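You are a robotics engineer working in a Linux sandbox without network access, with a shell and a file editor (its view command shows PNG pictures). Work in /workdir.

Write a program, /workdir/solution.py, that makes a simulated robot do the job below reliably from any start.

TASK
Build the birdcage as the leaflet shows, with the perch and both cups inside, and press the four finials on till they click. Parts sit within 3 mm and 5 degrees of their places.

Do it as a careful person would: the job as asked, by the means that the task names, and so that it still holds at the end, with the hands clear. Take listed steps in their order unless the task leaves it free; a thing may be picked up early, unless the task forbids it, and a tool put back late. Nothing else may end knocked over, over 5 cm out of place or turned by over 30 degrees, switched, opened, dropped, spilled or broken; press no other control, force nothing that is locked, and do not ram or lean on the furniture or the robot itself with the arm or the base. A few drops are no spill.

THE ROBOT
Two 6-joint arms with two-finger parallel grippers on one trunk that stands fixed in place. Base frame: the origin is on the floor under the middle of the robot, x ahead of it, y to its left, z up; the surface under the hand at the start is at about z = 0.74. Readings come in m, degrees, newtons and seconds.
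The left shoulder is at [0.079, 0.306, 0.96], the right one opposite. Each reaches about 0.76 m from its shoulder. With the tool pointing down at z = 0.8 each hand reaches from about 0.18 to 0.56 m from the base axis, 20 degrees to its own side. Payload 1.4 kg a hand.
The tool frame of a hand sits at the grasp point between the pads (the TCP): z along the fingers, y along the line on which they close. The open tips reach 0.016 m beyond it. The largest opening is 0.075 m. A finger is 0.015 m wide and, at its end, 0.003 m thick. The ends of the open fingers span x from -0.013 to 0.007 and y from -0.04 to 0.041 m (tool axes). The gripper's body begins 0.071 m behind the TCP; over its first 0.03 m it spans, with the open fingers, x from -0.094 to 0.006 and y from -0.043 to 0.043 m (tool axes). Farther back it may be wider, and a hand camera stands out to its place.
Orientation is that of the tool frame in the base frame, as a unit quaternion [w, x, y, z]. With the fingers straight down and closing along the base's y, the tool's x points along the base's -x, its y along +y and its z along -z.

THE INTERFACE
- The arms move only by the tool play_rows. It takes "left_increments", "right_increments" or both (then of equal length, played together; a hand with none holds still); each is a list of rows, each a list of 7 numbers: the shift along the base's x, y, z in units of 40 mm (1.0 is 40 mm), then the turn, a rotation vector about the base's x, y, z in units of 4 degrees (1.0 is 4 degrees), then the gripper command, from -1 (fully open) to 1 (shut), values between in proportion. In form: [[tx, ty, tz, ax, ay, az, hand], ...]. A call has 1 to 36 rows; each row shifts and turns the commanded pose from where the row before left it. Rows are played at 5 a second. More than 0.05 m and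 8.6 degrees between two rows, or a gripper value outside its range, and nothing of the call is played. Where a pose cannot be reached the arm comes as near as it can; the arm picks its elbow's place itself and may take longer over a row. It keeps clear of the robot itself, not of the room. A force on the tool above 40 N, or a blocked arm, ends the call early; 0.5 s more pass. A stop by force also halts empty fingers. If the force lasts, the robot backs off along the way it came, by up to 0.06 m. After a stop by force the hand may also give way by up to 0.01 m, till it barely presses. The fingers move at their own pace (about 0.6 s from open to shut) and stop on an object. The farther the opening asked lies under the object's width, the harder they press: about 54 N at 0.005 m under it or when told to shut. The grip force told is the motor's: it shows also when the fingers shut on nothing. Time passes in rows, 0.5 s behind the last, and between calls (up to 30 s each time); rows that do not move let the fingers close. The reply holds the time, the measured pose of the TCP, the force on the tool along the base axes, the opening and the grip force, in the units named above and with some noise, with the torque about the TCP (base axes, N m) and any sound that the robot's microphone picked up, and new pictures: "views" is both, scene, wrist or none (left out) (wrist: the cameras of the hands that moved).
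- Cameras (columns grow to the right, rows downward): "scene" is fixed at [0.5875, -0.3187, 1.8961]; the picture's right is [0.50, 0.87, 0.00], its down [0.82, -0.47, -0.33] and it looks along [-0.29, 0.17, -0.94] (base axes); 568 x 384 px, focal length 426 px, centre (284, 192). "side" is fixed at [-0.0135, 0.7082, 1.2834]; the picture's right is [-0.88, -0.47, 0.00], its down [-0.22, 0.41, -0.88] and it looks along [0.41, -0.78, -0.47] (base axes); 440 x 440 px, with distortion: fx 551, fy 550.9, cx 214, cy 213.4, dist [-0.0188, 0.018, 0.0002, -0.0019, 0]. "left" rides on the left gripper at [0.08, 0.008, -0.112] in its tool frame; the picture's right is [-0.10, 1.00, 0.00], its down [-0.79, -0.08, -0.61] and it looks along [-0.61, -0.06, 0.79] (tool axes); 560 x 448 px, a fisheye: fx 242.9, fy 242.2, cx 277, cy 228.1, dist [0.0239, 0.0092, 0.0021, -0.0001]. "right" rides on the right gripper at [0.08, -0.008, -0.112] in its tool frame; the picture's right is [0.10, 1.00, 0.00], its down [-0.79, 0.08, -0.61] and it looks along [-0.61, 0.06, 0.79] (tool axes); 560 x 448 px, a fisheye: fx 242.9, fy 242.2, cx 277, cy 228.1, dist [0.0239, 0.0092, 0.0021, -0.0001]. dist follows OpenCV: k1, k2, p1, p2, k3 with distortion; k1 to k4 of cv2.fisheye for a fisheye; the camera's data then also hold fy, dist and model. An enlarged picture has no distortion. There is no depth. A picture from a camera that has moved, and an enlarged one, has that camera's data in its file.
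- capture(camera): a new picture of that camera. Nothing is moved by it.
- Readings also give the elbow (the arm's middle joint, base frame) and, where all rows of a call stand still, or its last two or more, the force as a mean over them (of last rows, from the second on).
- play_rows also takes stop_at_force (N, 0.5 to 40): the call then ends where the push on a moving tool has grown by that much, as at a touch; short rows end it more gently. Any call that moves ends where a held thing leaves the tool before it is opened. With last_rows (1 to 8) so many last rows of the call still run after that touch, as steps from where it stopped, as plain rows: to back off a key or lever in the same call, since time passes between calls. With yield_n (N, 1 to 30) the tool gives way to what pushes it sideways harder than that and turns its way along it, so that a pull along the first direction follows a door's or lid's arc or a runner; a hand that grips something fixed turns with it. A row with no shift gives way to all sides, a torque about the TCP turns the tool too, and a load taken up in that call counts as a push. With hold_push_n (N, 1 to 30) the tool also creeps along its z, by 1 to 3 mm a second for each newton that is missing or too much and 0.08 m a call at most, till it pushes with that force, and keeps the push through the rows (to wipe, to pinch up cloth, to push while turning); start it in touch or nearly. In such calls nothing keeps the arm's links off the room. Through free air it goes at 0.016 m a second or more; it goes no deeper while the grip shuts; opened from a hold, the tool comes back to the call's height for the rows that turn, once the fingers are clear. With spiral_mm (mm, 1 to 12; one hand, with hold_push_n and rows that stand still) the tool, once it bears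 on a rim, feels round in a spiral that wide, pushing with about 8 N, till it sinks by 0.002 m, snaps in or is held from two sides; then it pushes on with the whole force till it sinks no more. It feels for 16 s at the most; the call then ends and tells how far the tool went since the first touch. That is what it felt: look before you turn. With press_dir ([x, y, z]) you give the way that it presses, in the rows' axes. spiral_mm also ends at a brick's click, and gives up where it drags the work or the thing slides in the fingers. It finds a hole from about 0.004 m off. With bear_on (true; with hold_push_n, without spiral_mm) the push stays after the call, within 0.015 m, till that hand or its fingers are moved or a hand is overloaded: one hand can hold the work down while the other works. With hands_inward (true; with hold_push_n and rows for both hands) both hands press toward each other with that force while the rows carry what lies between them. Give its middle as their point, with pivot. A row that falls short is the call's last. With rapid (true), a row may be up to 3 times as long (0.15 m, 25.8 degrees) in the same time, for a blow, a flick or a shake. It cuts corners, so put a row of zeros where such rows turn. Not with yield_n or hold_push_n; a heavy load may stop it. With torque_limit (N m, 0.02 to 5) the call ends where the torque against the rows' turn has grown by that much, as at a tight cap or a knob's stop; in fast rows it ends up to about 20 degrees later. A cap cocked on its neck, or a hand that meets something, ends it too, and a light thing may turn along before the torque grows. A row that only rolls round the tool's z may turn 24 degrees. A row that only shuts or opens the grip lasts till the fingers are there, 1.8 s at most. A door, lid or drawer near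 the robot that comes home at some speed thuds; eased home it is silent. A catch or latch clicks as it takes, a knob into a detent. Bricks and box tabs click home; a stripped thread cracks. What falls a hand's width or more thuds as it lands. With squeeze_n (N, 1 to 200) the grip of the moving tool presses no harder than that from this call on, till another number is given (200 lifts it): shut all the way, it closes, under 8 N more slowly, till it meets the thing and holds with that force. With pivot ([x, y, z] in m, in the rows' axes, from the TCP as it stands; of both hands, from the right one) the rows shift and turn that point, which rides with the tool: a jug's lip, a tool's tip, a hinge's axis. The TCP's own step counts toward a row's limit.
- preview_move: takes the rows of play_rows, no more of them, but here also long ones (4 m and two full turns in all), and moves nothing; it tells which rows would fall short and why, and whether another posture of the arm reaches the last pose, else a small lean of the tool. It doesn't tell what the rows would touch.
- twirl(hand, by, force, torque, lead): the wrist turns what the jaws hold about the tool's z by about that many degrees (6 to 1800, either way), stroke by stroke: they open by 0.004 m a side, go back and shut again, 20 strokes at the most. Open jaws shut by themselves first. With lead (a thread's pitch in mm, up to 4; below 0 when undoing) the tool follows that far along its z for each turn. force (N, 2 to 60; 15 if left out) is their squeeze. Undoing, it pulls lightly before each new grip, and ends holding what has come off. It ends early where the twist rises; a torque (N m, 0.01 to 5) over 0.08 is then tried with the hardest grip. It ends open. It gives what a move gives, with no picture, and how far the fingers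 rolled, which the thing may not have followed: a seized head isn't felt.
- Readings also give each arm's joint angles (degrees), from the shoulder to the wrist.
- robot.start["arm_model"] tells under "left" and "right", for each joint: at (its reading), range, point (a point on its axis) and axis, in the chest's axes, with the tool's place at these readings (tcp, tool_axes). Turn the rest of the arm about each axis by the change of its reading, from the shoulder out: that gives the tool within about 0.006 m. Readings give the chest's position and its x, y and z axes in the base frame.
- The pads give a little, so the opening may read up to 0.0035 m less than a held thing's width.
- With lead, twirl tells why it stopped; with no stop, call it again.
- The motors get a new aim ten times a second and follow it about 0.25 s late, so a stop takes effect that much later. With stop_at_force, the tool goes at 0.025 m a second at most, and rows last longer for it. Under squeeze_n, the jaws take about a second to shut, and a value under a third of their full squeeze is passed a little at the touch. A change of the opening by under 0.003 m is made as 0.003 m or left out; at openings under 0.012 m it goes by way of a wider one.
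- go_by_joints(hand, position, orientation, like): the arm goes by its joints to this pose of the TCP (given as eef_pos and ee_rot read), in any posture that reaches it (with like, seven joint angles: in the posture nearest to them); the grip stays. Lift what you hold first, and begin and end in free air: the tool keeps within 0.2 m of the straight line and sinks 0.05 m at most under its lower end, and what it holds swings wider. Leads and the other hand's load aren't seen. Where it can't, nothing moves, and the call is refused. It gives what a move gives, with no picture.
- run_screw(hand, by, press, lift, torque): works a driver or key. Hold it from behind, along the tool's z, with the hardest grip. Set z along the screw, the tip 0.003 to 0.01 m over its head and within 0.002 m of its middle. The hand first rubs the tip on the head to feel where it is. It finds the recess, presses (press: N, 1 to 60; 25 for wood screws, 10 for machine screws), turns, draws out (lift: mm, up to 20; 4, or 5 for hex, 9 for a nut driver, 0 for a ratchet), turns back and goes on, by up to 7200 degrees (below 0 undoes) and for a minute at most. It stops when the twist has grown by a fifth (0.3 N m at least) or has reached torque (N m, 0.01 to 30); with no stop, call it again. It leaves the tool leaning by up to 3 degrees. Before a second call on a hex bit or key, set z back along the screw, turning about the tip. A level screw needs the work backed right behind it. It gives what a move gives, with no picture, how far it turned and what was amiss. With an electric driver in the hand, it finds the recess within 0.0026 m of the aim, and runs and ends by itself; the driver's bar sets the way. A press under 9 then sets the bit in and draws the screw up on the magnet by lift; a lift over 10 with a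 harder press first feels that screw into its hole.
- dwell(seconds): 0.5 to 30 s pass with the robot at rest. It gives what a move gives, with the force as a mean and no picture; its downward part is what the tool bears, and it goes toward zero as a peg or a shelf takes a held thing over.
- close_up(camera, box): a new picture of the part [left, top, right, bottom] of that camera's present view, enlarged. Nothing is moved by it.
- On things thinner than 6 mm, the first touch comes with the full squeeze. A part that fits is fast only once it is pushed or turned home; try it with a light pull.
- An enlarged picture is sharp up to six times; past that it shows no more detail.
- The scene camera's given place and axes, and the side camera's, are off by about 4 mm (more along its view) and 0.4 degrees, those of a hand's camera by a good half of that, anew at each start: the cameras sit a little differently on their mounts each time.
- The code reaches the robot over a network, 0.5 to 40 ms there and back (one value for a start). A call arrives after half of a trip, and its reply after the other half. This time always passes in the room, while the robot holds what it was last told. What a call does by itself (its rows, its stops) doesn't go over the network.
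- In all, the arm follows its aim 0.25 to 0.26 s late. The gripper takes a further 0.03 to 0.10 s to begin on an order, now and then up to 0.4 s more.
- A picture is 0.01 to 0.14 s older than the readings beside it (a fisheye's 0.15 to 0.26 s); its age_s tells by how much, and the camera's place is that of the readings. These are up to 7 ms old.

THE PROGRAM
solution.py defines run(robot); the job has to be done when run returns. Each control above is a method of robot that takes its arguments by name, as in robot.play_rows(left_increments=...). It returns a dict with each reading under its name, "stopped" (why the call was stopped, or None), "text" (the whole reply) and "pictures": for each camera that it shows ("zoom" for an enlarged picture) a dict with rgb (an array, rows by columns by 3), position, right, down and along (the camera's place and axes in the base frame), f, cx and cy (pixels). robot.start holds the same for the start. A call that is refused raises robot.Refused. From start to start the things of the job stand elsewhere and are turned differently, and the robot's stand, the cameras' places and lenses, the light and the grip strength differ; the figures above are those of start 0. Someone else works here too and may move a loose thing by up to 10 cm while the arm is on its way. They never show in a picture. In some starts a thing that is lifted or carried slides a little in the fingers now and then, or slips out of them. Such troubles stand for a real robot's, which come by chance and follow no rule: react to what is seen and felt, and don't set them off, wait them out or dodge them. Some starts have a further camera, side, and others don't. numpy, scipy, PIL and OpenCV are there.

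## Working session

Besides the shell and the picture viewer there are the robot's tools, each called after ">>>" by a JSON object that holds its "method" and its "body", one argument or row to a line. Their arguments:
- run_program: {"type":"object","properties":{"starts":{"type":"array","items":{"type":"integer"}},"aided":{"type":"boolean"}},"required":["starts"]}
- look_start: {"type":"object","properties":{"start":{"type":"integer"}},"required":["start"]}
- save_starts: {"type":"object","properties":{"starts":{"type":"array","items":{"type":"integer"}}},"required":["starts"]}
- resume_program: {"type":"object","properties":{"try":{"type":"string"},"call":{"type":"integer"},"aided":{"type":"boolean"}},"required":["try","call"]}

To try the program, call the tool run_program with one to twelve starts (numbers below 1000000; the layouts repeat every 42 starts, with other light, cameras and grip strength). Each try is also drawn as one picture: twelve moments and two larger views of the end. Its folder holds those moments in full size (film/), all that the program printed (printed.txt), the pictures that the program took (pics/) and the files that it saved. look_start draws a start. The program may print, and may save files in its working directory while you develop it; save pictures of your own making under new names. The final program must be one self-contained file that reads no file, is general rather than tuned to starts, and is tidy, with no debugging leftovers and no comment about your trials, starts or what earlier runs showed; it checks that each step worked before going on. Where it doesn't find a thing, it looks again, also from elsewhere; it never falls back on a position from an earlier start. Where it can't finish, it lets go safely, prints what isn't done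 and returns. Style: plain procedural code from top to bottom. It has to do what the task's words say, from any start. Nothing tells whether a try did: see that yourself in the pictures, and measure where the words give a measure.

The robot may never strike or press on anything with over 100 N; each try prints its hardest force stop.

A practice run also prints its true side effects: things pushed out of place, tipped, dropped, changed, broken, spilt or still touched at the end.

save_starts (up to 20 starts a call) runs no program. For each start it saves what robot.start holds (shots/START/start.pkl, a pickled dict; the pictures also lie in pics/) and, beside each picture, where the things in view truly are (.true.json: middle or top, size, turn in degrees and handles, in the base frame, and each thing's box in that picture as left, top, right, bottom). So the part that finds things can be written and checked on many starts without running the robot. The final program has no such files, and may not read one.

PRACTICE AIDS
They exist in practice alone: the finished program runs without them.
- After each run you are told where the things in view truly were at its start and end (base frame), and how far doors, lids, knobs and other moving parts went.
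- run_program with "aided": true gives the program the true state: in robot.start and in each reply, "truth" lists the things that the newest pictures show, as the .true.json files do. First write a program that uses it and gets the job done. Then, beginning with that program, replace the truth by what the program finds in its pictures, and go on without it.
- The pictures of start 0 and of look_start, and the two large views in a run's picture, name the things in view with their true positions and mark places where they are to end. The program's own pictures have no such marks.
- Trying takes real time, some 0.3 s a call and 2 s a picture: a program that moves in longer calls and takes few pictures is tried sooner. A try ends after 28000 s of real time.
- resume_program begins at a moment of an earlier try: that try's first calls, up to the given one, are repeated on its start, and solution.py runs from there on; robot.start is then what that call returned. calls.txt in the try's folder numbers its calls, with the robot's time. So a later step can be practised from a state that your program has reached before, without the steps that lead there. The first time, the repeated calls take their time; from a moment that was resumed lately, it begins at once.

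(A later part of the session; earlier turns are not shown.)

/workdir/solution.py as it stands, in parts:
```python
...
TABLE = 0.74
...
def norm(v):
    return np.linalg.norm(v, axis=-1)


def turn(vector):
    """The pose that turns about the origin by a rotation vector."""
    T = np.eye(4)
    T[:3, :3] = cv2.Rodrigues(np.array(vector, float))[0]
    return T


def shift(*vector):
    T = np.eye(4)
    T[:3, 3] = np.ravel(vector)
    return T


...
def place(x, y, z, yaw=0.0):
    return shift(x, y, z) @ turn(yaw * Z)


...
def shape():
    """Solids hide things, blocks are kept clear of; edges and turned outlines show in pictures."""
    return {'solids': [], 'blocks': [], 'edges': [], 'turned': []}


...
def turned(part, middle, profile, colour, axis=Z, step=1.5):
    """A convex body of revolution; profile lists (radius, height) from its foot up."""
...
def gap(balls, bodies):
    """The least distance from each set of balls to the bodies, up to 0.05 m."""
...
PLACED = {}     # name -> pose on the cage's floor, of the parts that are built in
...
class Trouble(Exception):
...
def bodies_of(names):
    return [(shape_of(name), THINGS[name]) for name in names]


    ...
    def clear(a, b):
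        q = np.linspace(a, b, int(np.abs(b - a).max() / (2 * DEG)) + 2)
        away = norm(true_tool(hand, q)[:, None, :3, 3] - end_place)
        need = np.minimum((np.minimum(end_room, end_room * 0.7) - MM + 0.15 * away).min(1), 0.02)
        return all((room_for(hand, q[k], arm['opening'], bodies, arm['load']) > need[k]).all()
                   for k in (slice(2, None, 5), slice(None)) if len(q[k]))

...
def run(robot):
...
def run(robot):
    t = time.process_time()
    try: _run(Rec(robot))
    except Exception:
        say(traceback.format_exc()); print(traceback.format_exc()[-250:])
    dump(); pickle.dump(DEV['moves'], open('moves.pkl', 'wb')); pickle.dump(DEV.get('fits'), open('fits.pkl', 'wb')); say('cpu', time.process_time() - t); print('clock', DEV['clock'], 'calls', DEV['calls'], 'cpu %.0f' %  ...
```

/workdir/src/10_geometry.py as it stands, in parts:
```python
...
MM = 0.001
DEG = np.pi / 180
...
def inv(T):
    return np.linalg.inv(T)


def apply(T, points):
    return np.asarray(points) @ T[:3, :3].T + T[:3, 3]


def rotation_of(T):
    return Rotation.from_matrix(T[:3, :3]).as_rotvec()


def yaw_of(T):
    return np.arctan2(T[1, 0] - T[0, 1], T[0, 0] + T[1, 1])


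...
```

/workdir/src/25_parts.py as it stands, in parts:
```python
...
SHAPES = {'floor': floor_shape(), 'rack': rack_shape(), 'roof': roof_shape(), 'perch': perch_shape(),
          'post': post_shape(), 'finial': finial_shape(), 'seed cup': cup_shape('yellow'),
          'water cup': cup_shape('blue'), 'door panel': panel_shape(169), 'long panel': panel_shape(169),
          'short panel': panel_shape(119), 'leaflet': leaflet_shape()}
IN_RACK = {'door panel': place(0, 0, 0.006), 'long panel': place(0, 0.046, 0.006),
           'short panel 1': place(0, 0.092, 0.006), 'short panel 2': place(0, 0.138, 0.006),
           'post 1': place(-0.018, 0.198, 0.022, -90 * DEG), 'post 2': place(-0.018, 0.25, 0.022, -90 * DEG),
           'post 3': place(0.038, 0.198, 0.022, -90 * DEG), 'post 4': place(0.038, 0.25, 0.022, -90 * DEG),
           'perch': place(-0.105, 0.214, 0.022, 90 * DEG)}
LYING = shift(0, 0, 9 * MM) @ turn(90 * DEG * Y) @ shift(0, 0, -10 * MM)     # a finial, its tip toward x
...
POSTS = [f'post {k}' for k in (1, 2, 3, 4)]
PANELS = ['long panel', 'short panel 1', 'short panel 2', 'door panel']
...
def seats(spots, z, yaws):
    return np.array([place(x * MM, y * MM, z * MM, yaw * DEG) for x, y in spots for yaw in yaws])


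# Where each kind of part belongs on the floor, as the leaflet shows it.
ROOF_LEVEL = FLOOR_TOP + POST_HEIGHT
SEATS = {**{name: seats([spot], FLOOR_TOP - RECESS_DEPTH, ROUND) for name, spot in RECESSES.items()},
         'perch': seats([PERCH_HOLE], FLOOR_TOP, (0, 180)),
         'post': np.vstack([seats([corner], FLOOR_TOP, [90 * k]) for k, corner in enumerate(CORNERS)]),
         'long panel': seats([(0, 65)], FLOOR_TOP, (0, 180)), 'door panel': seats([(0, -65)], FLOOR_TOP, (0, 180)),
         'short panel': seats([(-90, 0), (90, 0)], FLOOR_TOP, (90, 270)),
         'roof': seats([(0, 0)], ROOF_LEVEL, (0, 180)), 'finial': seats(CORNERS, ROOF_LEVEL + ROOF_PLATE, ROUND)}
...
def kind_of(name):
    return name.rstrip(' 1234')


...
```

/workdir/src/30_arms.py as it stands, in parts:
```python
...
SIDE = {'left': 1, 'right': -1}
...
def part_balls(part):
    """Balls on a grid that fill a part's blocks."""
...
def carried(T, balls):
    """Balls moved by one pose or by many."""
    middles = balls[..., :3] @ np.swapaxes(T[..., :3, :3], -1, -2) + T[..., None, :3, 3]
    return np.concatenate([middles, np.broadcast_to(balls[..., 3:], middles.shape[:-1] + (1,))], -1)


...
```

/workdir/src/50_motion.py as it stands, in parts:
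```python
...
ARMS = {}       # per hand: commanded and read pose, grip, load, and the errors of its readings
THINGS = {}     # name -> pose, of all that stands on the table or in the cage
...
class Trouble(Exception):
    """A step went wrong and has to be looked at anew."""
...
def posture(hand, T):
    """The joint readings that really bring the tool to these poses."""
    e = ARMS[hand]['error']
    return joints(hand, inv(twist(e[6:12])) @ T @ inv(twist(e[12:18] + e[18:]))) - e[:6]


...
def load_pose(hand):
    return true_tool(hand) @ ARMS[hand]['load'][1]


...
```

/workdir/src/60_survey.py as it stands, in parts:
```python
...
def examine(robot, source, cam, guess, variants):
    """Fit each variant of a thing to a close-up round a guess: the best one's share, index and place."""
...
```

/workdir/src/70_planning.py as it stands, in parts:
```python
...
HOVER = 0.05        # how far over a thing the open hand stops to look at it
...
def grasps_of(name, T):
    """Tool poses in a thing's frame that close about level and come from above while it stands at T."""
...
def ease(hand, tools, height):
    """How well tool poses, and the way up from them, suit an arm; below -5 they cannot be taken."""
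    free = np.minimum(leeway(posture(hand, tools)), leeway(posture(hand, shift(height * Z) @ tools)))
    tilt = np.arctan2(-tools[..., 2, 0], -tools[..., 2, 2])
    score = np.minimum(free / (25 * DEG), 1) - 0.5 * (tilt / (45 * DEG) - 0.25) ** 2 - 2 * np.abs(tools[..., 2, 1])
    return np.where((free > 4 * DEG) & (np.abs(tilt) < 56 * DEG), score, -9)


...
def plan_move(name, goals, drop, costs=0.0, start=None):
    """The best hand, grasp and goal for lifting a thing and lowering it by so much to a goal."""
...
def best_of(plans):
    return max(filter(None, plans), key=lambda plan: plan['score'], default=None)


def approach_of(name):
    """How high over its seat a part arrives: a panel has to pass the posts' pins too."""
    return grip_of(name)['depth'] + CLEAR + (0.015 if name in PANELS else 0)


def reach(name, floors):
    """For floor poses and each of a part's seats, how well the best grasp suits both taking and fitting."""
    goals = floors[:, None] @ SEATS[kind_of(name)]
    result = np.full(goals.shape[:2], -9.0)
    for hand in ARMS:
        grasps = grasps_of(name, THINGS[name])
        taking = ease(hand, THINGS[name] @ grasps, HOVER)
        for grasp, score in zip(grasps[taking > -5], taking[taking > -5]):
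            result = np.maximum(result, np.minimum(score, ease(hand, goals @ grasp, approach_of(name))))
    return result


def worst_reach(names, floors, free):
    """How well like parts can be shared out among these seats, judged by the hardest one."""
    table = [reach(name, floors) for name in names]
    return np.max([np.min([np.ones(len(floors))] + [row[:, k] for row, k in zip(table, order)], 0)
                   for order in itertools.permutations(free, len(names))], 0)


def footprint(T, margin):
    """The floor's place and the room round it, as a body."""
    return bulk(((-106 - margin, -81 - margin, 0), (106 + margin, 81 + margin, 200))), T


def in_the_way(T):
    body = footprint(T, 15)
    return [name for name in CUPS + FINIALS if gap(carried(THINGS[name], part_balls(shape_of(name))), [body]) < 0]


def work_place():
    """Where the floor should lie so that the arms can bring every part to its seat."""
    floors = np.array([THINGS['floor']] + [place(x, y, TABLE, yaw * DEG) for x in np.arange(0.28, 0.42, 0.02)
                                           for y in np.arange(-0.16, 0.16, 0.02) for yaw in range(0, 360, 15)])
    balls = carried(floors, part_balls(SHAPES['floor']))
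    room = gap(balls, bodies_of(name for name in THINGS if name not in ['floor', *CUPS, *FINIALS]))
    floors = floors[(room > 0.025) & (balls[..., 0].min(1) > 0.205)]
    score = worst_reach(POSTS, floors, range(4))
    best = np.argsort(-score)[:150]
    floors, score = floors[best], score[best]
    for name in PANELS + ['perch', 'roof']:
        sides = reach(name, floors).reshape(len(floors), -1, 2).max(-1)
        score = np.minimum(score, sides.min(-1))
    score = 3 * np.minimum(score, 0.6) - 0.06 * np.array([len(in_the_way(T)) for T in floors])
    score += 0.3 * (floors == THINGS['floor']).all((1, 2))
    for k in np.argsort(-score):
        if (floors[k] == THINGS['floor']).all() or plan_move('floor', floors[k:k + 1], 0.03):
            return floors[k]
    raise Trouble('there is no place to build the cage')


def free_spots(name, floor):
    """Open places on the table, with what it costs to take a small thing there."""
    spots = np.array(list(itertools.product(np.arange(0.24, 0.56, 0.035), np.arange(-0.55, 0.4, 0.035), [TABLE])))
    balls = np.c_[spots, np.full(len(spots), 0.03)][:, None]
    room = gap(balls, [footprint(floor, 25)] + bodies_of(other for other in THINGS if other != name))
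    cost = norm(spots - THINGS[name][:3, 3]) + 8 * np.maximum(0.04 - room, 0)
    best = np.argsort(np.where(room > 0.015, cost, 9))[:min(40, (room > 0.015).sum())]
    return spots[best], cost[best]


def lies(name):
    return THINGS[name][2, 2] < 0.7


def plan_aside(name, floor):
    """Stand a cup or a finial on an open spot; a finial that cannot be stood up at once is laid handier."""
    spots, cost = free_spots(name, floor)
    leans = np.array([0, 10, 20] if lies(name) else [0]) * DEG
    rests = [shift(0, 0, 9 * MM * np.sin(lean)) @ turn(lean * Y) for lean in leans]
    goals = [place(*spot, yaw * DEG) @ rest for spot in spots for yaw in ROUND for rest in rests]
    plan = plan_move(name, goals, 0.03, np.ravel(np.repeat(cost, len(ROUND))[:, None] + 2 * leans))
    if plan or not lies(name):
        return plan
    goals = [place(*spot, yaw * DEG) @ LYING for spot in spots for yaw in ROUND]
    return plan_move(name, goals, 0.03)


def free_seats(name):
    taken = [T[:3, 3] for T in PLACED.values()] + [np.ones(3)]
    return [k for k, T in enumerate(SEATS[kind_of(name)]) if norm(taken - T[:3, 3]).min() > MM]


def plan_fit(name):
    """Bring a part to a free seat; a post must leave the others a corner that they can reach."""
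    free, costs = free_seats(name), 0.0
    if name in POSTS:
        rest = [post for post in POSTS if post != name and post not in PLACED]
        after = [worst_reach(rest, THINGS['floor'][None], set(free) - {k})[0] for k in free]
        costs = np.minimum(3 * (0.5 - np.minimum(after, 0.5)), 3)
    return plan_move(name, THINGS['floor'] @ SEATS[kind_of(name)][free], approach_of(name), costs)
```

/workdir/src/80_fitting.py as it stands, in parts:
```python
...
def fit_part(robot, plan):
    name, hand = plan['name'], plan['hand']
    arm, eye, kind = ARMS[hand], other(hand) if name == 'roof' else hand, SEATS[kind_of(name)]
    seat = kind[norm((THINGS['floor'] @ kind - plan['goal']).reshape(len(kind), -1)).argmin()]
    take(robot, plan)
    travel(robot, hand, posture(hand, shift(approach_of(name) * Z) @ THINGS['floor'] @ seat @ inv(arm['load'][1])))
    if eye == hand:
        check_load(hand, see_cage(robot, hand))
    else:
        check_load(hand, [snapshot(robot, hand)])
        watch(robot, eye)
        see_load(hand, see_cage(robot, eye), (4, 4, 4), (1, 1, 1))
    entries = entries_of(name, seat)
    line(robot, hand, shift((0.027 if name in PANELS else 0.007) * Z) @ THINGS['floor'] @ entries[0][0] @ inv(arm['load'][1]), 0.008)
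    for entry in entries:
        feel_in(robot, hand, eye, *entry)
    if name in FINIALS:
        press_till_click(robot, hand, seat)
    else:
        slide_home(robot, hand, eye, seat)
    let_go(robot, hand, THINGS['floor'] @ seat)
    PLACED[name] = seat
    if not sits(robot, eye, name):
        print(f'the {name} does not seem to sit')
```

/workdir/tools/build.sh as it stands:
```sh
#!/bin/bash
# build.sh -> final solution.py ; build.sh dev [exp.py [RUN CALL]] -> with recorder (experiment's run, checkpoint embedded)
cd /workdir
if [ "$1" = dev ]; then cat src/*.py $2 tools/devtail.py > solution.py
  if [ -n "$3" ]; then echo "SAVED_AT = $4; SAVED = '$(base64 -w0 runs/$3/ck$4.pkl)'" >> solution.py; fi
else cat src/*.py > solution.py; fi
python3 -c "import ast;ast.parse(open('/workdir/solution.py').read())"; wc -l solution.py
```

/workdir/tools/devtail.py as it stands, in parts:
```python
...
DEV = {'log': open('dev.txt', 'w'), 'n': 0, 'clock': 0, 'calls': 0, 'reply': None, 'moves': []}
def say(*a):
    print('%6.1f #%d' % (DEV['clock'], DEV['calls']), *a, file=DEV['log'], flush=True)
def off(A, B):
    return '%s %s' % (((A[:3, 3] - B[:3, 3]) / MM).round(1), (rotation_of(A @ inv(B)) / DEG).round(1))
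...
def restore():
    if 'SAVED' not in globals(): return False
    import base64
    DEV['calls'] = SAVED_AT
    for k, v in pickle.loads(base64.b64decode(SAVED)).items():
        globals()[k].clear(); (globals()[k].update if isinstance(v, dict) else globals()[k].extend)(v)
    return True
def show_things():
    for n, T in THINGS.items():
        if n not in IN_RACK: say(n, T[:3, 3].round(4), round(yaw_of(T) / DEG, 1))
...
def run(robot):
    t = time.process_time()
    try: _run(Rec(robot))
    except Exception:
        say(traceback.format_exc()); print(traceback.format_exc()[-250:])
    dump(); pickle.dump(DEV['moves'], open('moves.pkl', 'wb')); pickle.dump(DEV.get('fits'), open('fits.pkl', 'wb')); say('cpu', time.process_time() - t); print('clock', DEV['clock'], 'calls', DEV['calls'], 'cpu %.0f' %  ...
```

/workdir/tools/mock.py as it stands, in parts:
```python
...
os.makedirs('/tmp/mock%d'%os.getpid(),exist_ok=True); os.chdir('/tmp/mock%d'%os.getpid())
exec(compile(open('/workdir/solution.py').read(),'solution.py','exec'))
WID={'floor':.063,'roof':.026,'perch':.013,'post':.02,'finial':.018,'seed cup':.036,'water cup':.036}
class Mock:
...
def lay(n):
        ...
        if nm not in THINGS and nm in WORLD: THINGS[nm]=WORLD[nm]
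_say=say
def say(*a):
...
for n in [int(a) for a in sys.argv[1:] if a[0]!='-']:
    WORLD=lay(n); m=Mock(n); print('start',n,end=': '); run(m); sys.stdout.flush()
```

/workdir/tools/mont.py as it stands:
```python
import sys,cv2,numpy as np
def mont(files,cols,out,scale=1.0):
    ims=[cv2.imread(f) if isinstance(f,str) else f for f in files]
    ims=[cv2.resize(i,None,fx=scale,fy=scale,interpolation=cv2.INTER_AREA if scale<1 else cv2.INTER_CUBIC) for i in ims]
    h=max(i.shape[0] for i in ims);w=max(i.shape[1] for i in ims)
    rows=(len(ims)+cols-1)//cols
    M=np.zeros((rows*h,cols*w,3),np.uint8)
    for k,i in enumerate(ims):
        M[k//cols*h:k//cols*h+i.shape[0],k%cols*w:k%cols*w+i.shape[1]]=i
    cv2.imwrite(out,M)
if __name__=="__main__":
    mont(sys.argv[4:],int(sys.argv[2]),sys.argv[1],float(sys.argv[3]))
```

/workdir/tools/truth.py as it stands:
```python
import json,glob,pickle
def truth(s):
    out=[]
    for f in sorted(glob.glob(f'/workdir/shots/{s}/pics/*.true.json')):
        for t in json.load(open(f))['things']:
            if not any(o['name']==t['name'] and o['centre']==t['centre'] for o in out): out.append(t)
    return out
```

```bash
cd /workdir; cat >> tools/devtail.py <<'E'
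def _short(v):
    if isinstance(v, dict) and 'grasp' in v:
        h = v['hand']; return '%s %s %.2f %s>%s' % (v['name'], h, v['score'], (posture(h, THINGS[v['name']] @ v['grasp']) / DEG).round() if v['name'] in THINGS else '', (posture(h, v['goal'] @ v['grasp']) / DEG).round())
    if isinstance(v, np.ndarray): return (v / MM).round(2) if v.ndim == 1 else '%s/%.0f' % ((v[:3, 3] / MM).round(), yaw_of(v) / DEG)
    if isinstance(v, float): return round(v / MM, 1)
    return v
def _log(name, before=None, after=None):
    f = globals()[name]
    def g(*a, **k):
        if before: before(*a)
        r = f(*a, **k)
        if after: after(r, *a)
        return r
    globals()[name] = g
_st = lambda h, pose, point=(0, 0, 0): (((apply(load_pose(h), point) - apply(THINGS['floor'] @ pose, point)) / MM).round(1), (rotation_of(load_pose(h) @ inv(THINGS['floor'] @ pose)) / DEG).round(1), 'F', ARMS[h]['force'])
_log('take', lambda r, p: say('TAKE', _short(p), 'to', _short(p['goal'])), lambda _, r, p: say('held', ARMS[p['hand']]['opening'], ARMS[p['hand']]['force']))
_log('work_place', None, lambda T: say('WORK', _short(T), in_the_way(T)))
_log('miss', None, lambda m, r, h, e, pose, point, post: say('miss', _short(m), post or '', *_st(h, pose, point)))
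_log('feel_in', None, lambda m, r, h, e, pose, point, post: say('IN', *_st(h, pose, point)))
_log('let_go', lambda r, h, T: say('LETGO', ARMS[h]['load'][0], off(load_pose(h), T), ARMS[h]['force']))
_log('sits', None, lambda ok, r, h, n: say('SITS', n, ok))
_log('press_till_click', None, lambda _, r, h, s: say('CLICK', *_st(h, s)))
_log('add_one', lambda r, names: checkpoint(names[0]))
_log('learn_arms', lambda r: show_things())
_log('put_aside', None, lambda _, r, n, f: say('ASIDE', n, n in THINGS and (_short(THINGS[n]), lies(n))))
_cl = check_load
def check_load(hand, cams):
    a = load_pose(hand); _cl(hand, cams); say('load', off(load_pose(hand), a))
Trouble.__init__ = lambda s, m: say('TROUBLE', m)
_wake = wake
def wake(robot):
    if restore():
        for k in SKIP: globals()[k] = lambda *a: None
    else: _wake(robot)
SKIP = ('learn_arms', 'lay_floor')
E
python3 - <<'E'
s=open('/workdir/tools/mock.py').read()
s=s.replace("_say=say","""def examine(robot,source,cam,guess,variants):
    k=len(variants)-1 if LAST[0][2,2]>.7 else 0
    return .9,k,guess
LAST=[0]
_log('let_go',lambda r,h,T:LAST.__setitem__(0,T))
def checkpoint(label=''): pass
_fitlog=None
_say=say""")
s=s.replace("WORLD=lay(n); m=Mock(n);","WORLD=lay(n); m=Mock(n); DEV['calls']=0;")
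open('/workdir/tools/mock.py','w').write(s)
s=open('/workdir/tools/devtail.py').read()
s=s.replace("print(traceback.format_exc()[-250:])","print(traceback.format_exc()[-250:] if 'Trouble' not in traceback.format_exc()[-200:] else traceback.format_exc().split('\\n')[-2], end=' ')")
open('/workdir/tools/devtail.py','w').write(s)
E
tools/build.sh dev; (python3 tools/mock.py -v 24 | grep -E 'TAKE|WORK|TROUB|ASIDE|clock' | cut -c1-170) & python3 tools/mock.py -v 27 | grep -E 'TAKE|WORK|TROUB|ASIDE|clock' | cut -c1-170 > /tmp/o27; wait; cat /tmp/o27
```

```text
1753 solution.py
WORK [300. -80. 740.]/-105 []
TAKE floor right 3.57 [ 41.  36. 113.  42.  10.  40.]>[ 34.  40. 106.  44.  11.  48.] to [300. -80. 740.]/-105
TAKE seed cup right 3.99 [33. 58. 66. 43. -8. 32.]>[ 51.  28. 117.  20.   2.  -9.] to [286. -24. 756.]/-105
TAKE water cup right 3.99 [ 17.  44.  94.  39.   7. -66.]>[ 44.  19. 132.  23.   4. -31.] to [ 260. -121.  756.]/-105
TAKE perch left 3.99 [ -3.   5. 138.  36. -15.  87.]>[-56.  46.  77.  47. -11.  48.] to [317. -85. 764.]/75
TAKE post 1 left 3.99 [ -5.  12. 116.  37.   1.  -5.]>[-54.  16. 111.  41.   9. -39.] to [261.  24. 764.]/-105
TAKE post 3 left 3.94 [ -5.  18. 111.  29.   2.  -5.]>[-40.  37.  80.  53. -20.  63.] to [386. -10. 764.]/165
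TAKE post 2 left 3.61 [  8.  18. 108.  57. -22.  99.]>[-74.  42.  71.  54.  19. -57.] to [ 214. -150.  764.]/-15
TAKE post 4 left 3.18 [ -7.  31.  93.  62.  37. -99.]>[-54.  52.  58.  44. -28.  44.] to [ 339. -184.  764.]/75
TAKE short panel 1 left 3.71 [-25.  12. 122.  18.  12. -22.]>[-52.  16. 112.  27.  18. -33.] to [323.   7. 764.]/-15
TAKE long panel right 3.66 [ 56.  50.  63.  43. -30.  50.]>[ 26.   9. 123.  21.  27. -43.] to [363. -97. 764.]/75
TROUBLE out of reach: short panel 2
clock 343.8999999999994 calls 299 cpu 17
WORK [280. 100. 740.]/-90 []
TAKE floor left 3.39 [ -28.   53.   81.   44.  -15. -100.]>[-35.  38. 111.  44.  -9. -34.] to [280. 100. 740.]/-90
TAKE seed cup right 3.99 [ 19.  30. 119.  18.  -7.  29.]>[ 67.  54.  71.  41.   6. -23.] to [252. 150. 756.]/90
TAKE water cup right 3.99 [16. 47. 87. 39. -3. 24.]>[ 63.  41.  95.  39.   5. -42.] to [252.  50. 756.]/-90
TAKE perch left 3.99 [ 17.  27. 109.  42.   7. -73.]>[-42.  20. 119.  36.  -6.  47.] to [298. 100. 764.]/-90
TAKE post 3 left 3.94 [ 9. 39. 77. 41. -3.  8.]>[-41. -24. 149.  38.  14. -38.] to [215. 190. 764.]/-90
TAKE post 4 left 3.94 [15. 42. 73. 43. -6. 14.]>[-16.   9. 120.  45. -22.  72.] to [345. 190. 764.]/180
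TAKE post 2 left 3.69 [ 12.  38.  78.  59.  22. -77.]>[-43.  25.  99.  40. -16.  45.] to [345.  10. 764.]/90
TAKE post 1 left 3.52 [ 4. 38. 79. 63.  0. 94.]>[-56.  21. 104.  54.   0. -56.] to [215.  10. 764.]/-0
TAKE short panel 1 left 3.68 [ -5.  26. 104.  21.   3.  -5.]>[-33. -17. 145.  26.  16. -29.] to [280. 190. 764.]/-0
TAKE short panel 2 left 3.43 [  1.  21. 114.   8.  -1.   1.]>[-62.  13. 118.  30.  33. -57.] to [280.  10. 764.]/-0
TAKE long panel left 3.33 [-12.  27. 102.  22.   6. -10.]>[-28.  12. 116.  37. -26.  58.] to [345. 100. 764.]/-90
TAKE door panel left 3.46 [-17.  35.  87.  36.   6. -16.]>[-48.  -9. 137.  35. -15.  40.] to [215. 100. 764.]/-90
TAKE roof right 3.83 [-11.  26. 113.  38. -30.  85.]>[61. 22. 84. 44. -1.  1.] to [280. 100. 894.]/-90
TAKE finial 1 left 3.19 [-28.  74.  48.  14.   7.  -7.]>[-30.  53.  90.  -8.   0.  -0.] to [546.  15. 749.]/-30
ASIDE finial 1 ('[545.  16. 749.]/-30', np.True_)
TAKE finial 1 left 3.83 [-30.  62.  65.  24.   0.  -0.]>[-23.  49.  89.  14. -11.  19.] to [513.  87. 749.]/-45
ASIDE finial 1 ('[512.  88. 749.]/-45', np.True_)
TAKE finial 1 left 3.99 [-25.  61.  63.  42.  -5.  19.]>[-55.  58.  67.  49.  14. -69.] to [335. -98. 749.]/15
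ASIDE finial 1 ('[334. -98. 749.]/15', np.True_)
TAKE finial 1 right 1.99 [31. 63. 67. 71.  6. 15.]>[ 46.  25. 144. -17. -40.  50.] to [ 345. -130.  743.]/-15
ASIDE finial 1 ('[ 348. -131.  740.]/-15', np.False_)
TAKE finial 1 right 3.99 [ 30.  29. 122.  18.  11. -44.]>[ 63.  13. 103.  50.   3. -11.] to [215.  10. 902.]/-15
TAKE finial 2 right 2.61 [  4.  41. 113.  42.  16.  43.]>[ 43.  24. 142.  12. -47.  87.] to [ 310. -200.  743.]/-45
ASIDE finial 2 ('[ 312. -202.  740.]/-45', np.False_)
TAKE finial 2 right 3.94 [ 26.  19. 140.  14. -21.  70.]>[ 45.  25.  87.  52.  16. -43.] to [345.  10. 902.]/90
TAKE finial 3 left 3.66 [-29.  66.  57.  29.  26. -40.]>[-39.  59.  68.  48.  37. -83.] to [478.  38. 749.]/45
ASIDE finial 3 ('[477.  37. 749.]/45', np.True_)
TAKE finial 3 left 1.30 [-18.  67.  60.  51. -27. -60.]>[-45.  64.  63.  49.  48. -92.] to [485.  10. 743.]/60
ASIDE finial 3 ('[487.  13. 740.]/60', np.False_)
TAKE finial 3 left 3.99 [-34.  62.  60.  43.   1.  -4.]>[-21.   6. 111.  54.  12. -50.] to [345. 190. 902.]/120
TAKE finial 4 right 0.65 [ 19.  73.  48.  73. -23. -24.]>[ 17.  35. 129. -26. -26.  19.] to [ 485. -235.  743.]/0
ASIDE finial 4 ('[ 488. -235.  740.]/0', np.False_)
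TAKE finial 4 right 3.83 [ 10.  36. 115.  -0.  -5.   8.]>[ 71.  37.  71.  44.  10. -17.] to [215. 190. 902.]/90
clock 726.2999999999979 calls 642 cpu 28
```

```bash
cd /workdir; python3 - <<'E'
s=open('src/70_planning.py').read()
s=s.replace("(balls[..., 0].min(1) > 0.205)","(balls[..., 0].min(1) > 0.215)")
s=s.replace("""    for name in PANELS + ['perch', 'roof']:
        sides = reach(name, floors).reshape(len(floors), -1, 2).max(-1)
        score = np.minimum(score, sides.min(-1))
""","""    for names in (['perch'], ['long panel'], ['door panel'], ['short panel 1', 'short panel 2'], ['roof']):
        score = np.minimum(score, worst_reach(names, floors, range(len(names))))
""")
s=s.replace("""    goals = floors[:, None] @ SEATS[kind_of(name)]
    result = np.full(goals.shape[:2], -9.0)
""","""    goals = floors[:, None, None] @ SEATS[kind_of(name)]
    result = np.full(goals.shape[:3], -9.0)
""")
s=s.replace("""ease(hand, goals @ grasp, approach_of(name))))
    return result
""","""ease(hand, goals @ grasp, approach_of(name))))
    return result.max(-1)
""")
a=s.index("def free_spots"); 
s=s[:a]+'''def free_spots(name, floor):
    """Open places on the table, with what it costs to take a small thing there."""
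    spots = np.array(list(itertools.product(np.arange(0.25, 0.56, 0.05), np.arange(-0.55, 0.45, 0.05), [TABLE])))
    balls = np.c_[spots, np.full(len(spots), 0.03)][:, None]
    room = gap(balls, [footprint(floor, 25)] + bodies_of(other for other in THINGS if other != name))
    cost = norm(spots - THINGS[name][:3, 3]) + 8 * np.maximum(0.04 - room, 0)
    goals = np.array([place(*spot, yaw * DEG) for spot in spots[room > 0.015] for yaw in range(0, 360, 30)])
    return goals, np.repeat(cost[room > 0.015], 12)


def lies(name):
    return THINGS[name][2, 2] < 0.7


def plan_aside(name, floor):
    """Stand a cup or a finial on an open spot; a finial that is hard to stand up is first laid handier."""
    spots, cost = free_spots(name, floor)
    leans = np.array([0, 10, 20] if lies(name) else [0]) * DEG
    rests = np.array([shift(0, 0, 9 * MM * np.sin(lean)) @ turn(lean * Y) for lean in leans])
    plan = plan_move(name, np.vstack(spots[:, None] @ rests), 0.03, np.ravel(cost[:, None] + 2 * leans))
    if not lies(name) or plan and plan['score'] > 1.5:
        return plan
    steep = [grasp for grasp in grasps_of(name, LYING) if grasp[2, 2] < -0.6]
    handy = np.max([ease(hand, (spots @ LYING)[:, None] @ steep, HOVER).max(-1) for hand in ARMS], 0)
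    return best_of([plan, plan_move(name, spots @ LYING, 0.03, 0.8 + cost + 2 * (1 - np.maximum(handy, -1)))])


def free_seats(name):
    taken = [T[:3, 3] for T in PLACED.values()] + [np.ones(3)]
    return [k for k, seat in enumerate(SEATS[kind_of(name)]) if norm(taken - seat[0, :3, 3]).min() > MM]


def plan_fit(name):
    """Bring a part to a free seat; a post or a panel must leave its likes seats that they can reach."""
    free, seats = free_seats(name), SEATS[kind_of(name)]
    likes = [like for like in POSTS + PANELS if kind_of(like) == kind_of(name) and like not in [name, *PLACED]]
    after = np.array([worst_reach(likes, THINGS['floor'][None], set(free) - {k})[0] for k in free])
    costs = np.repeat(np.minimum(3 * (0.5 - np.minimum(after, 0.5)), 3), seats.shape[1])
    return plan_move(name, THINGS['floor'] @ np.vstack(seats[free]), approach_of(name), costs)


'''
open('src/70_planning.py','w').write(s)
s=open('src/25_parts.py').read()
s=s.replace("""    return np.array([place(x * MM, y * MM, z * MM, yaw * DEG) for x, y in spots for yaw in yaws])""","""    return np.array([[place(x * MM, y * MM, z * MM, yaw * DEG) for yaw in yaws] for x, y in spots])""")
s=s.replace("# Where each kind of part belongs on the floor, as the leaflet shows it.","# Where each kind of part belongs on the floor, as the leaflet shows it: per seat, the ways it may be turned.")
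open('src/25_parts.py','w').write(s)
s=open('src/80_fitting.py').read()
s=s.replace("else hand, SEATS[kind_of(name)]","else hand, np.vstack(SEATS[kind_of(name)])")
open('src/80_fitting.py','w').write(s)
s=open('tools/mock.py').read()
s=s.replace("print('start',n,end=': '); run(m)","print('start',n,end=': '); LOW.clear(); run(m); print('    ',*LOW) if LOW else 0")
s=s.replace("_fitlog=None","LOW=[]\n_log('take',lambda r,p:LOW.append('%s:%.1f'%(p['name'],p['score'])) if p['score']<(2.6 if 'fin' not in p['name'] else 1) else 0)")
open('tools/mock.py','w').write(s)
E
cat > tools/mockall.sh <<'E'
#!/bin/bash
cd /workdir; export OMP_NUM_THREADS=1 OPENBLAS_NUM_THREADS=1
cp solution.py /tmp/sol_mock.py
echo ${@:-$(seq 0 41)} | tr ' ' '\n' | xargs -P2 -I{} sh -c 'python3 tools/mock.py {} 2>&1 | tr "\n" " " | cut -c1-330; echo' | grep . | sort -k2 -n
E
chmod +x tools/mockall.sh; sed -i "s#open('/workdir/solution.py')#open('/tmp/sol_mock.py' if os.environ.get('OMP_NUM_THREADS') else '/workdir/solution.py')#" tools/mock.py; tools/build.sh dev; time tools/mockall.sh $(seq 0 23)
```

```text
1751 solution.py
start 0: Trouble: out of reach: post 4 clock 274.09999999999997 calls 229 cpu 15 
start 1: Trouble: out of reach: finial 2 clock 587.4999999999981 calls 534 cpu 21 
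start 2: Trouble: there is no place to build the cage clock 39.6 calls 18 cpu 5 
start 3: Trouble: out of reach: short panel 2 clock 355.19999999999914 calls 300 cpu 13 
start 4: Trouble: out of reach: post 2 clock 273.2999999999999 calls 215 cpu 15      post 4:2.1 
start 5: Trouble: out of reach: post 2 clock 272.59999999999997 calls 230 cpu 15 
start 6: clock 700.3999999999983 calls 591 cpu 23 
start 7: clock 692.099999999998 calls 606 cpu 28 
start 8: Trouble: out of reach: post 2 clock 280.29999999999995 calls 233 cpu 19 
start 9: Trouble: out of reach: post 4 clock 253.70000000000027 calls 211 cpu 13      post 3:2.5 
start 10: Trouble: the finial 4 is out of reach clock 622.099999999998 calls 530 cpu 23 
start 11: clock 653.9999999999981 calls 571 cpu 22 
start 12: Trouble: out of reach: finial 2 clock 602.799999999998 calls 535 cpu 24      finial 2:1.0 
start 13: Trouble: out of reach: post 4 clock 242.3000000000002 calls 195 cpu 12 
start 14: Trouble: out of reach: post 2 clock 283.4 calls 220 cpu 14      post 4:2.1 
start 15: Trouble: out of reach: finial 4 clock 689.7999999999984 calls 617 cpu 32 
start 16: clock 646.6999999999981 calls 570 cpu 26 
start 17: clock 653.3999999999983 calls 569 cpu 22 
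start 18: Trouble: out of reach: finial 1 clock 540.3999999999982 calls 479 cpu 24 
start 19: Trouble: out of reach: post 2 clock 247.50000000000026 calls 213 cpu 15 
start 20: Trouble: out of reach: finial 3 clock 644.899999999998 calls 562 cpu 28 
start 21: Trouble: the finial 3 is out of reach clock 582.3999999999978 calls 503 cpu 22 
start 22: Trouble: out of reach: finial 4 clock 657.2999999999984 calls 598 cpu 33 
start 23: Trouble: out of reach: finial 4 clock 736.6999999999985 calls 672 cpu 31      finial 2:0.6 
real	4m25.360s
user	8m24.001s
sys	0m6.128s
```

```bash
cd /workdir; export OMP_NUM_THREADS=1; for s in 0 5 1 21; do (python3 tools/mock.py -v $s | grep -E 'TAKE (post|fin)|WORK|TROUB|ASIDE' | cut -c1-150 | tail -7 > /tmp/o$s) & if [ $s = 5 ]; then wait; fi; done; wait; tail -n 9 /tmp/o0 /tmp/o5 /tmp/o1 /tmp/o21
```

```text
==> /tmp/o0 <==
ASIDE finial 2 ('[250. 153. 740.]/90', np.False_)
TAKE finial 4 left 1.71 [-46.  49.  95.  50. -18. -50.]>[-67.  56.  85.  -6. -17.  16.] to [ 250. -250.  743.]/-90
ASIDE finial 4 ('[ 250. -253.  740.]/-90', np.False_)
TAKE post 1 left 3.99 [ -5.  12. 116.  37.   1.  -5.]>[-62.  20. 105.  48.  13. -61.] to [230. -15. 764.]/-90
TAKE post 3 left 3.94 [ -5.  18. 111.  29.   2.  -5.]>[-39.  39.  76.  50. -17.  48.] to [410. -15. 764.]/180
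TAKE post 2 left 3.30 [  8.  18. 108.  57. -22.  99.]>[-72.  45.  65.  62.  21. -71.] to [ 230. -145.  764.]/-0
TROUBLE out of reach: post 4

==> /tmp/o5 <==
ASIDE water cup ('[250. 150. 740.]/-60', np.False_)
TAKE finial 1 left 2.28 [-66.  44. 110. -18.  -1.   1.]>[-52.  51.  92.  57.  15.  35.] to [300. 100. 743.]/90
ASIDE finial 1 ('[300. 103. 740.]/90', np.False_)
TAKE post 1 left 3.99 [ -5.  22. 103.  40.   1.  -5.]>[-61.  17. 110.  46.  13. -60.] to [230.   5. 764.]/-90
TAKE post 4 left 3.94 [ 3. 27. 96. 34. -1.  3.]>[-37.  37.  81.  49. -18.  50.] to [410.   5. 764.]/180
TAKE post 3 left 3.33 [ -1.  39.  77.  64. -22.  89.]>[-71.  40.  74.  58.  21. -70.] to [ 230. -125.  764.]/-0
TROUBLE out of reach: post 2

==> /tmp/o1 <==
TAKE finial 2 right 2.84 [ 22.  28. 125.  25.   7. -67.]>[ 23.  28. 124.  25.   7. -67.] to [ 350. -210.  749.]/90
ASIDE finial 2 ('[ 350. -211.  749.]/90', np.True_)
TAKE finial 2 right 2.84 [ 22.  28. 125.  25.   7. -67.]>[ 23.  28. 124.  25.   7. -67.] to [ 350. -210.  749.]/90
ASIDE finial 2 ('[ 350. -211.  749.]/90', np.True_)
TAKE finial 2 right 2.84 [ 22.  28. 125.  25.   7. -67.]>[ 23.  28. 124.  25.   7. -67.] to [ 350. -210.  749.]/90
ASIDE finial 2 ('[ 350. -211.  749.]/90', np.True_)
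TROUBLE out of reach: finial 2

==> /tmp/o21 <==
TAKE finial 1 left 3.84 [-13.   9. 154.  14. -15.  76.]>[-35.  -4. 121.  52. -10.  39.] to [275. 150. 902.]/105
TAKE finial 2 right 2.74 [ 8. 55. 75. 46. -6. 52.]>[ 4. 50. 83. 47. -7. 94.] to [ 500. -240.  749.]/-90
ASIDE finial 2 ('[ 500. -239.  749.]/-90', np.True_)
TAKE finial 2 right 2.61 [ -3.  52.  83.  47.  37. -93.]>[-10.  60.  79.  48.  32.  78.] to [ 500. -250.  743.]/90
ASIDE finial 2 ('[ 500. -247.  740.]/90', np.False_)
TAKE finial 2 right 3.99 [ 7. 46. 91. 28. -2.  7.]>[ 51.  12. 103.  49.   2.  -8.] to [275. -30. 902.]/150
TROUBLE the finial 3 is out of reach
```

```bash
cd /workdir; cat > /tmp/w.py <<'E'
exec(open('/workdir/tools/dev.py').read())
for h in SIDE: ARMS[h]={'error':np.zeros(24)}
for X0 in (.405,.455,.505):
  for Y0 in (.021,.071,.121,.221):
    THINGS.clear(); THINGS['rack']=place(X0,Y0,TABLE); THINGS.update({n:THINGS['rack']@T for n,T in IN_RACK.items()})
    out=[]
    floors=np.array([place(x,y,TABLE,a*DEG) for x in np.arange(.27,.38,.01) for y in np.arange(-.16,.16,.02) for a in range(0,180,10)])
    balls=carried(floors,part_balls(SHAPES['floor'])); room=gap(balls,bodies_of(THINGS)); near=balls[...,0].min(1)-.01
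    k=(room>.02)&(near>.18); floors=floors[k]; near=near[k]
    P=worst_reach(POSTS,floors,range(4)); Q=np.min([worst_reach(n,floors,range(len(n))) for n in (['long panel'],['door panel'],['short panel 1','short panel 2'])],0)
    for lim in (.18,.195,.21):
        s=np.where(near>lim,np.minimum(P,Q),-9); i=s.argmax(); j=np.where(near>lim,Q,-9).argmax()
        out.append('%.2f (%3.0f %4.0f %3.0f) Q%.2f'%(s[i],*floors[i][:2,3]/MM,yaw_of(floors[i])/DEG,Q[j]))
    print(X0,Y0,' | '.join(out))
E
time python3 /tmp/w.py
```

```text
0.405 0.021 0.19 (280 -120  80) Q0.79 | 0.19 (310 -100   0) Q0.76 | 0.19 (320 -100   0) Q0.76
0.405 0.071 0.72 (290  -60   0) Q0.83 | 0.72 (310  -60   0) Q0.83 | 0.53 (320  -80   0) Q0.83
0.405 0.121 0.72 (290  -60   0) Q0.72 | 0.72 (310  -60   0) Q0.72 | 0.72 (320  -60   0) Q0.72
0.405 0.221 0.69 (290   60   0) Q0.71 | 0.66 (280   80  90) Q0.71 | 0.63 (340   80  10) Q0.71
0.455 0.021 0.21 (280 -120  80) Q0.79 | 0.21 (310 -100   0) Q0.72 | 0.21 (320 -100   0) Q0.72
0.455 0.071 0.66 (290  -80   0) Q0.72 | 0.66 (310  -60   0) Q0.72 | 0.51 (320  -60   0) Q0.72
0.455 0.121 0.63 (290  -80   0) Q0.63 | 0.63 (310  -80   0) Q0.63 | 0.63 (310  -20  80) Q0.63
0.455 0.221 0.68 (290   60   0) Q0.71 | 0.66 (280   80  90) Q0.71 | 0.63 (340   80  10) Q0.71
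0.505 0.021 0.56 (270  100  90) Q0.72 | 0.56 (280  100  90) Q0.72 | 0.54 (300   60  90) Q0.72
0.505 0.071 0.58 (270   60  90) Q0.72 | 0.58 (280   40  90) Q0.72 | 0.58 (300   60  90) Q0.72
0.505 0.121 0.57 (270   60  90) Q0.71 | 0.57 (280   60  90) Q0.71 | 0.57 (300   80  90) Q0.68
0.505 0.221 0.59 (270   80  90) Q0.71 | 0.59 (280   80  90) Q0.71 | 0.59 (300   80  90) Q0.71
real	0m20.268s
user	0m28.684s
sys	0m0.342s
```

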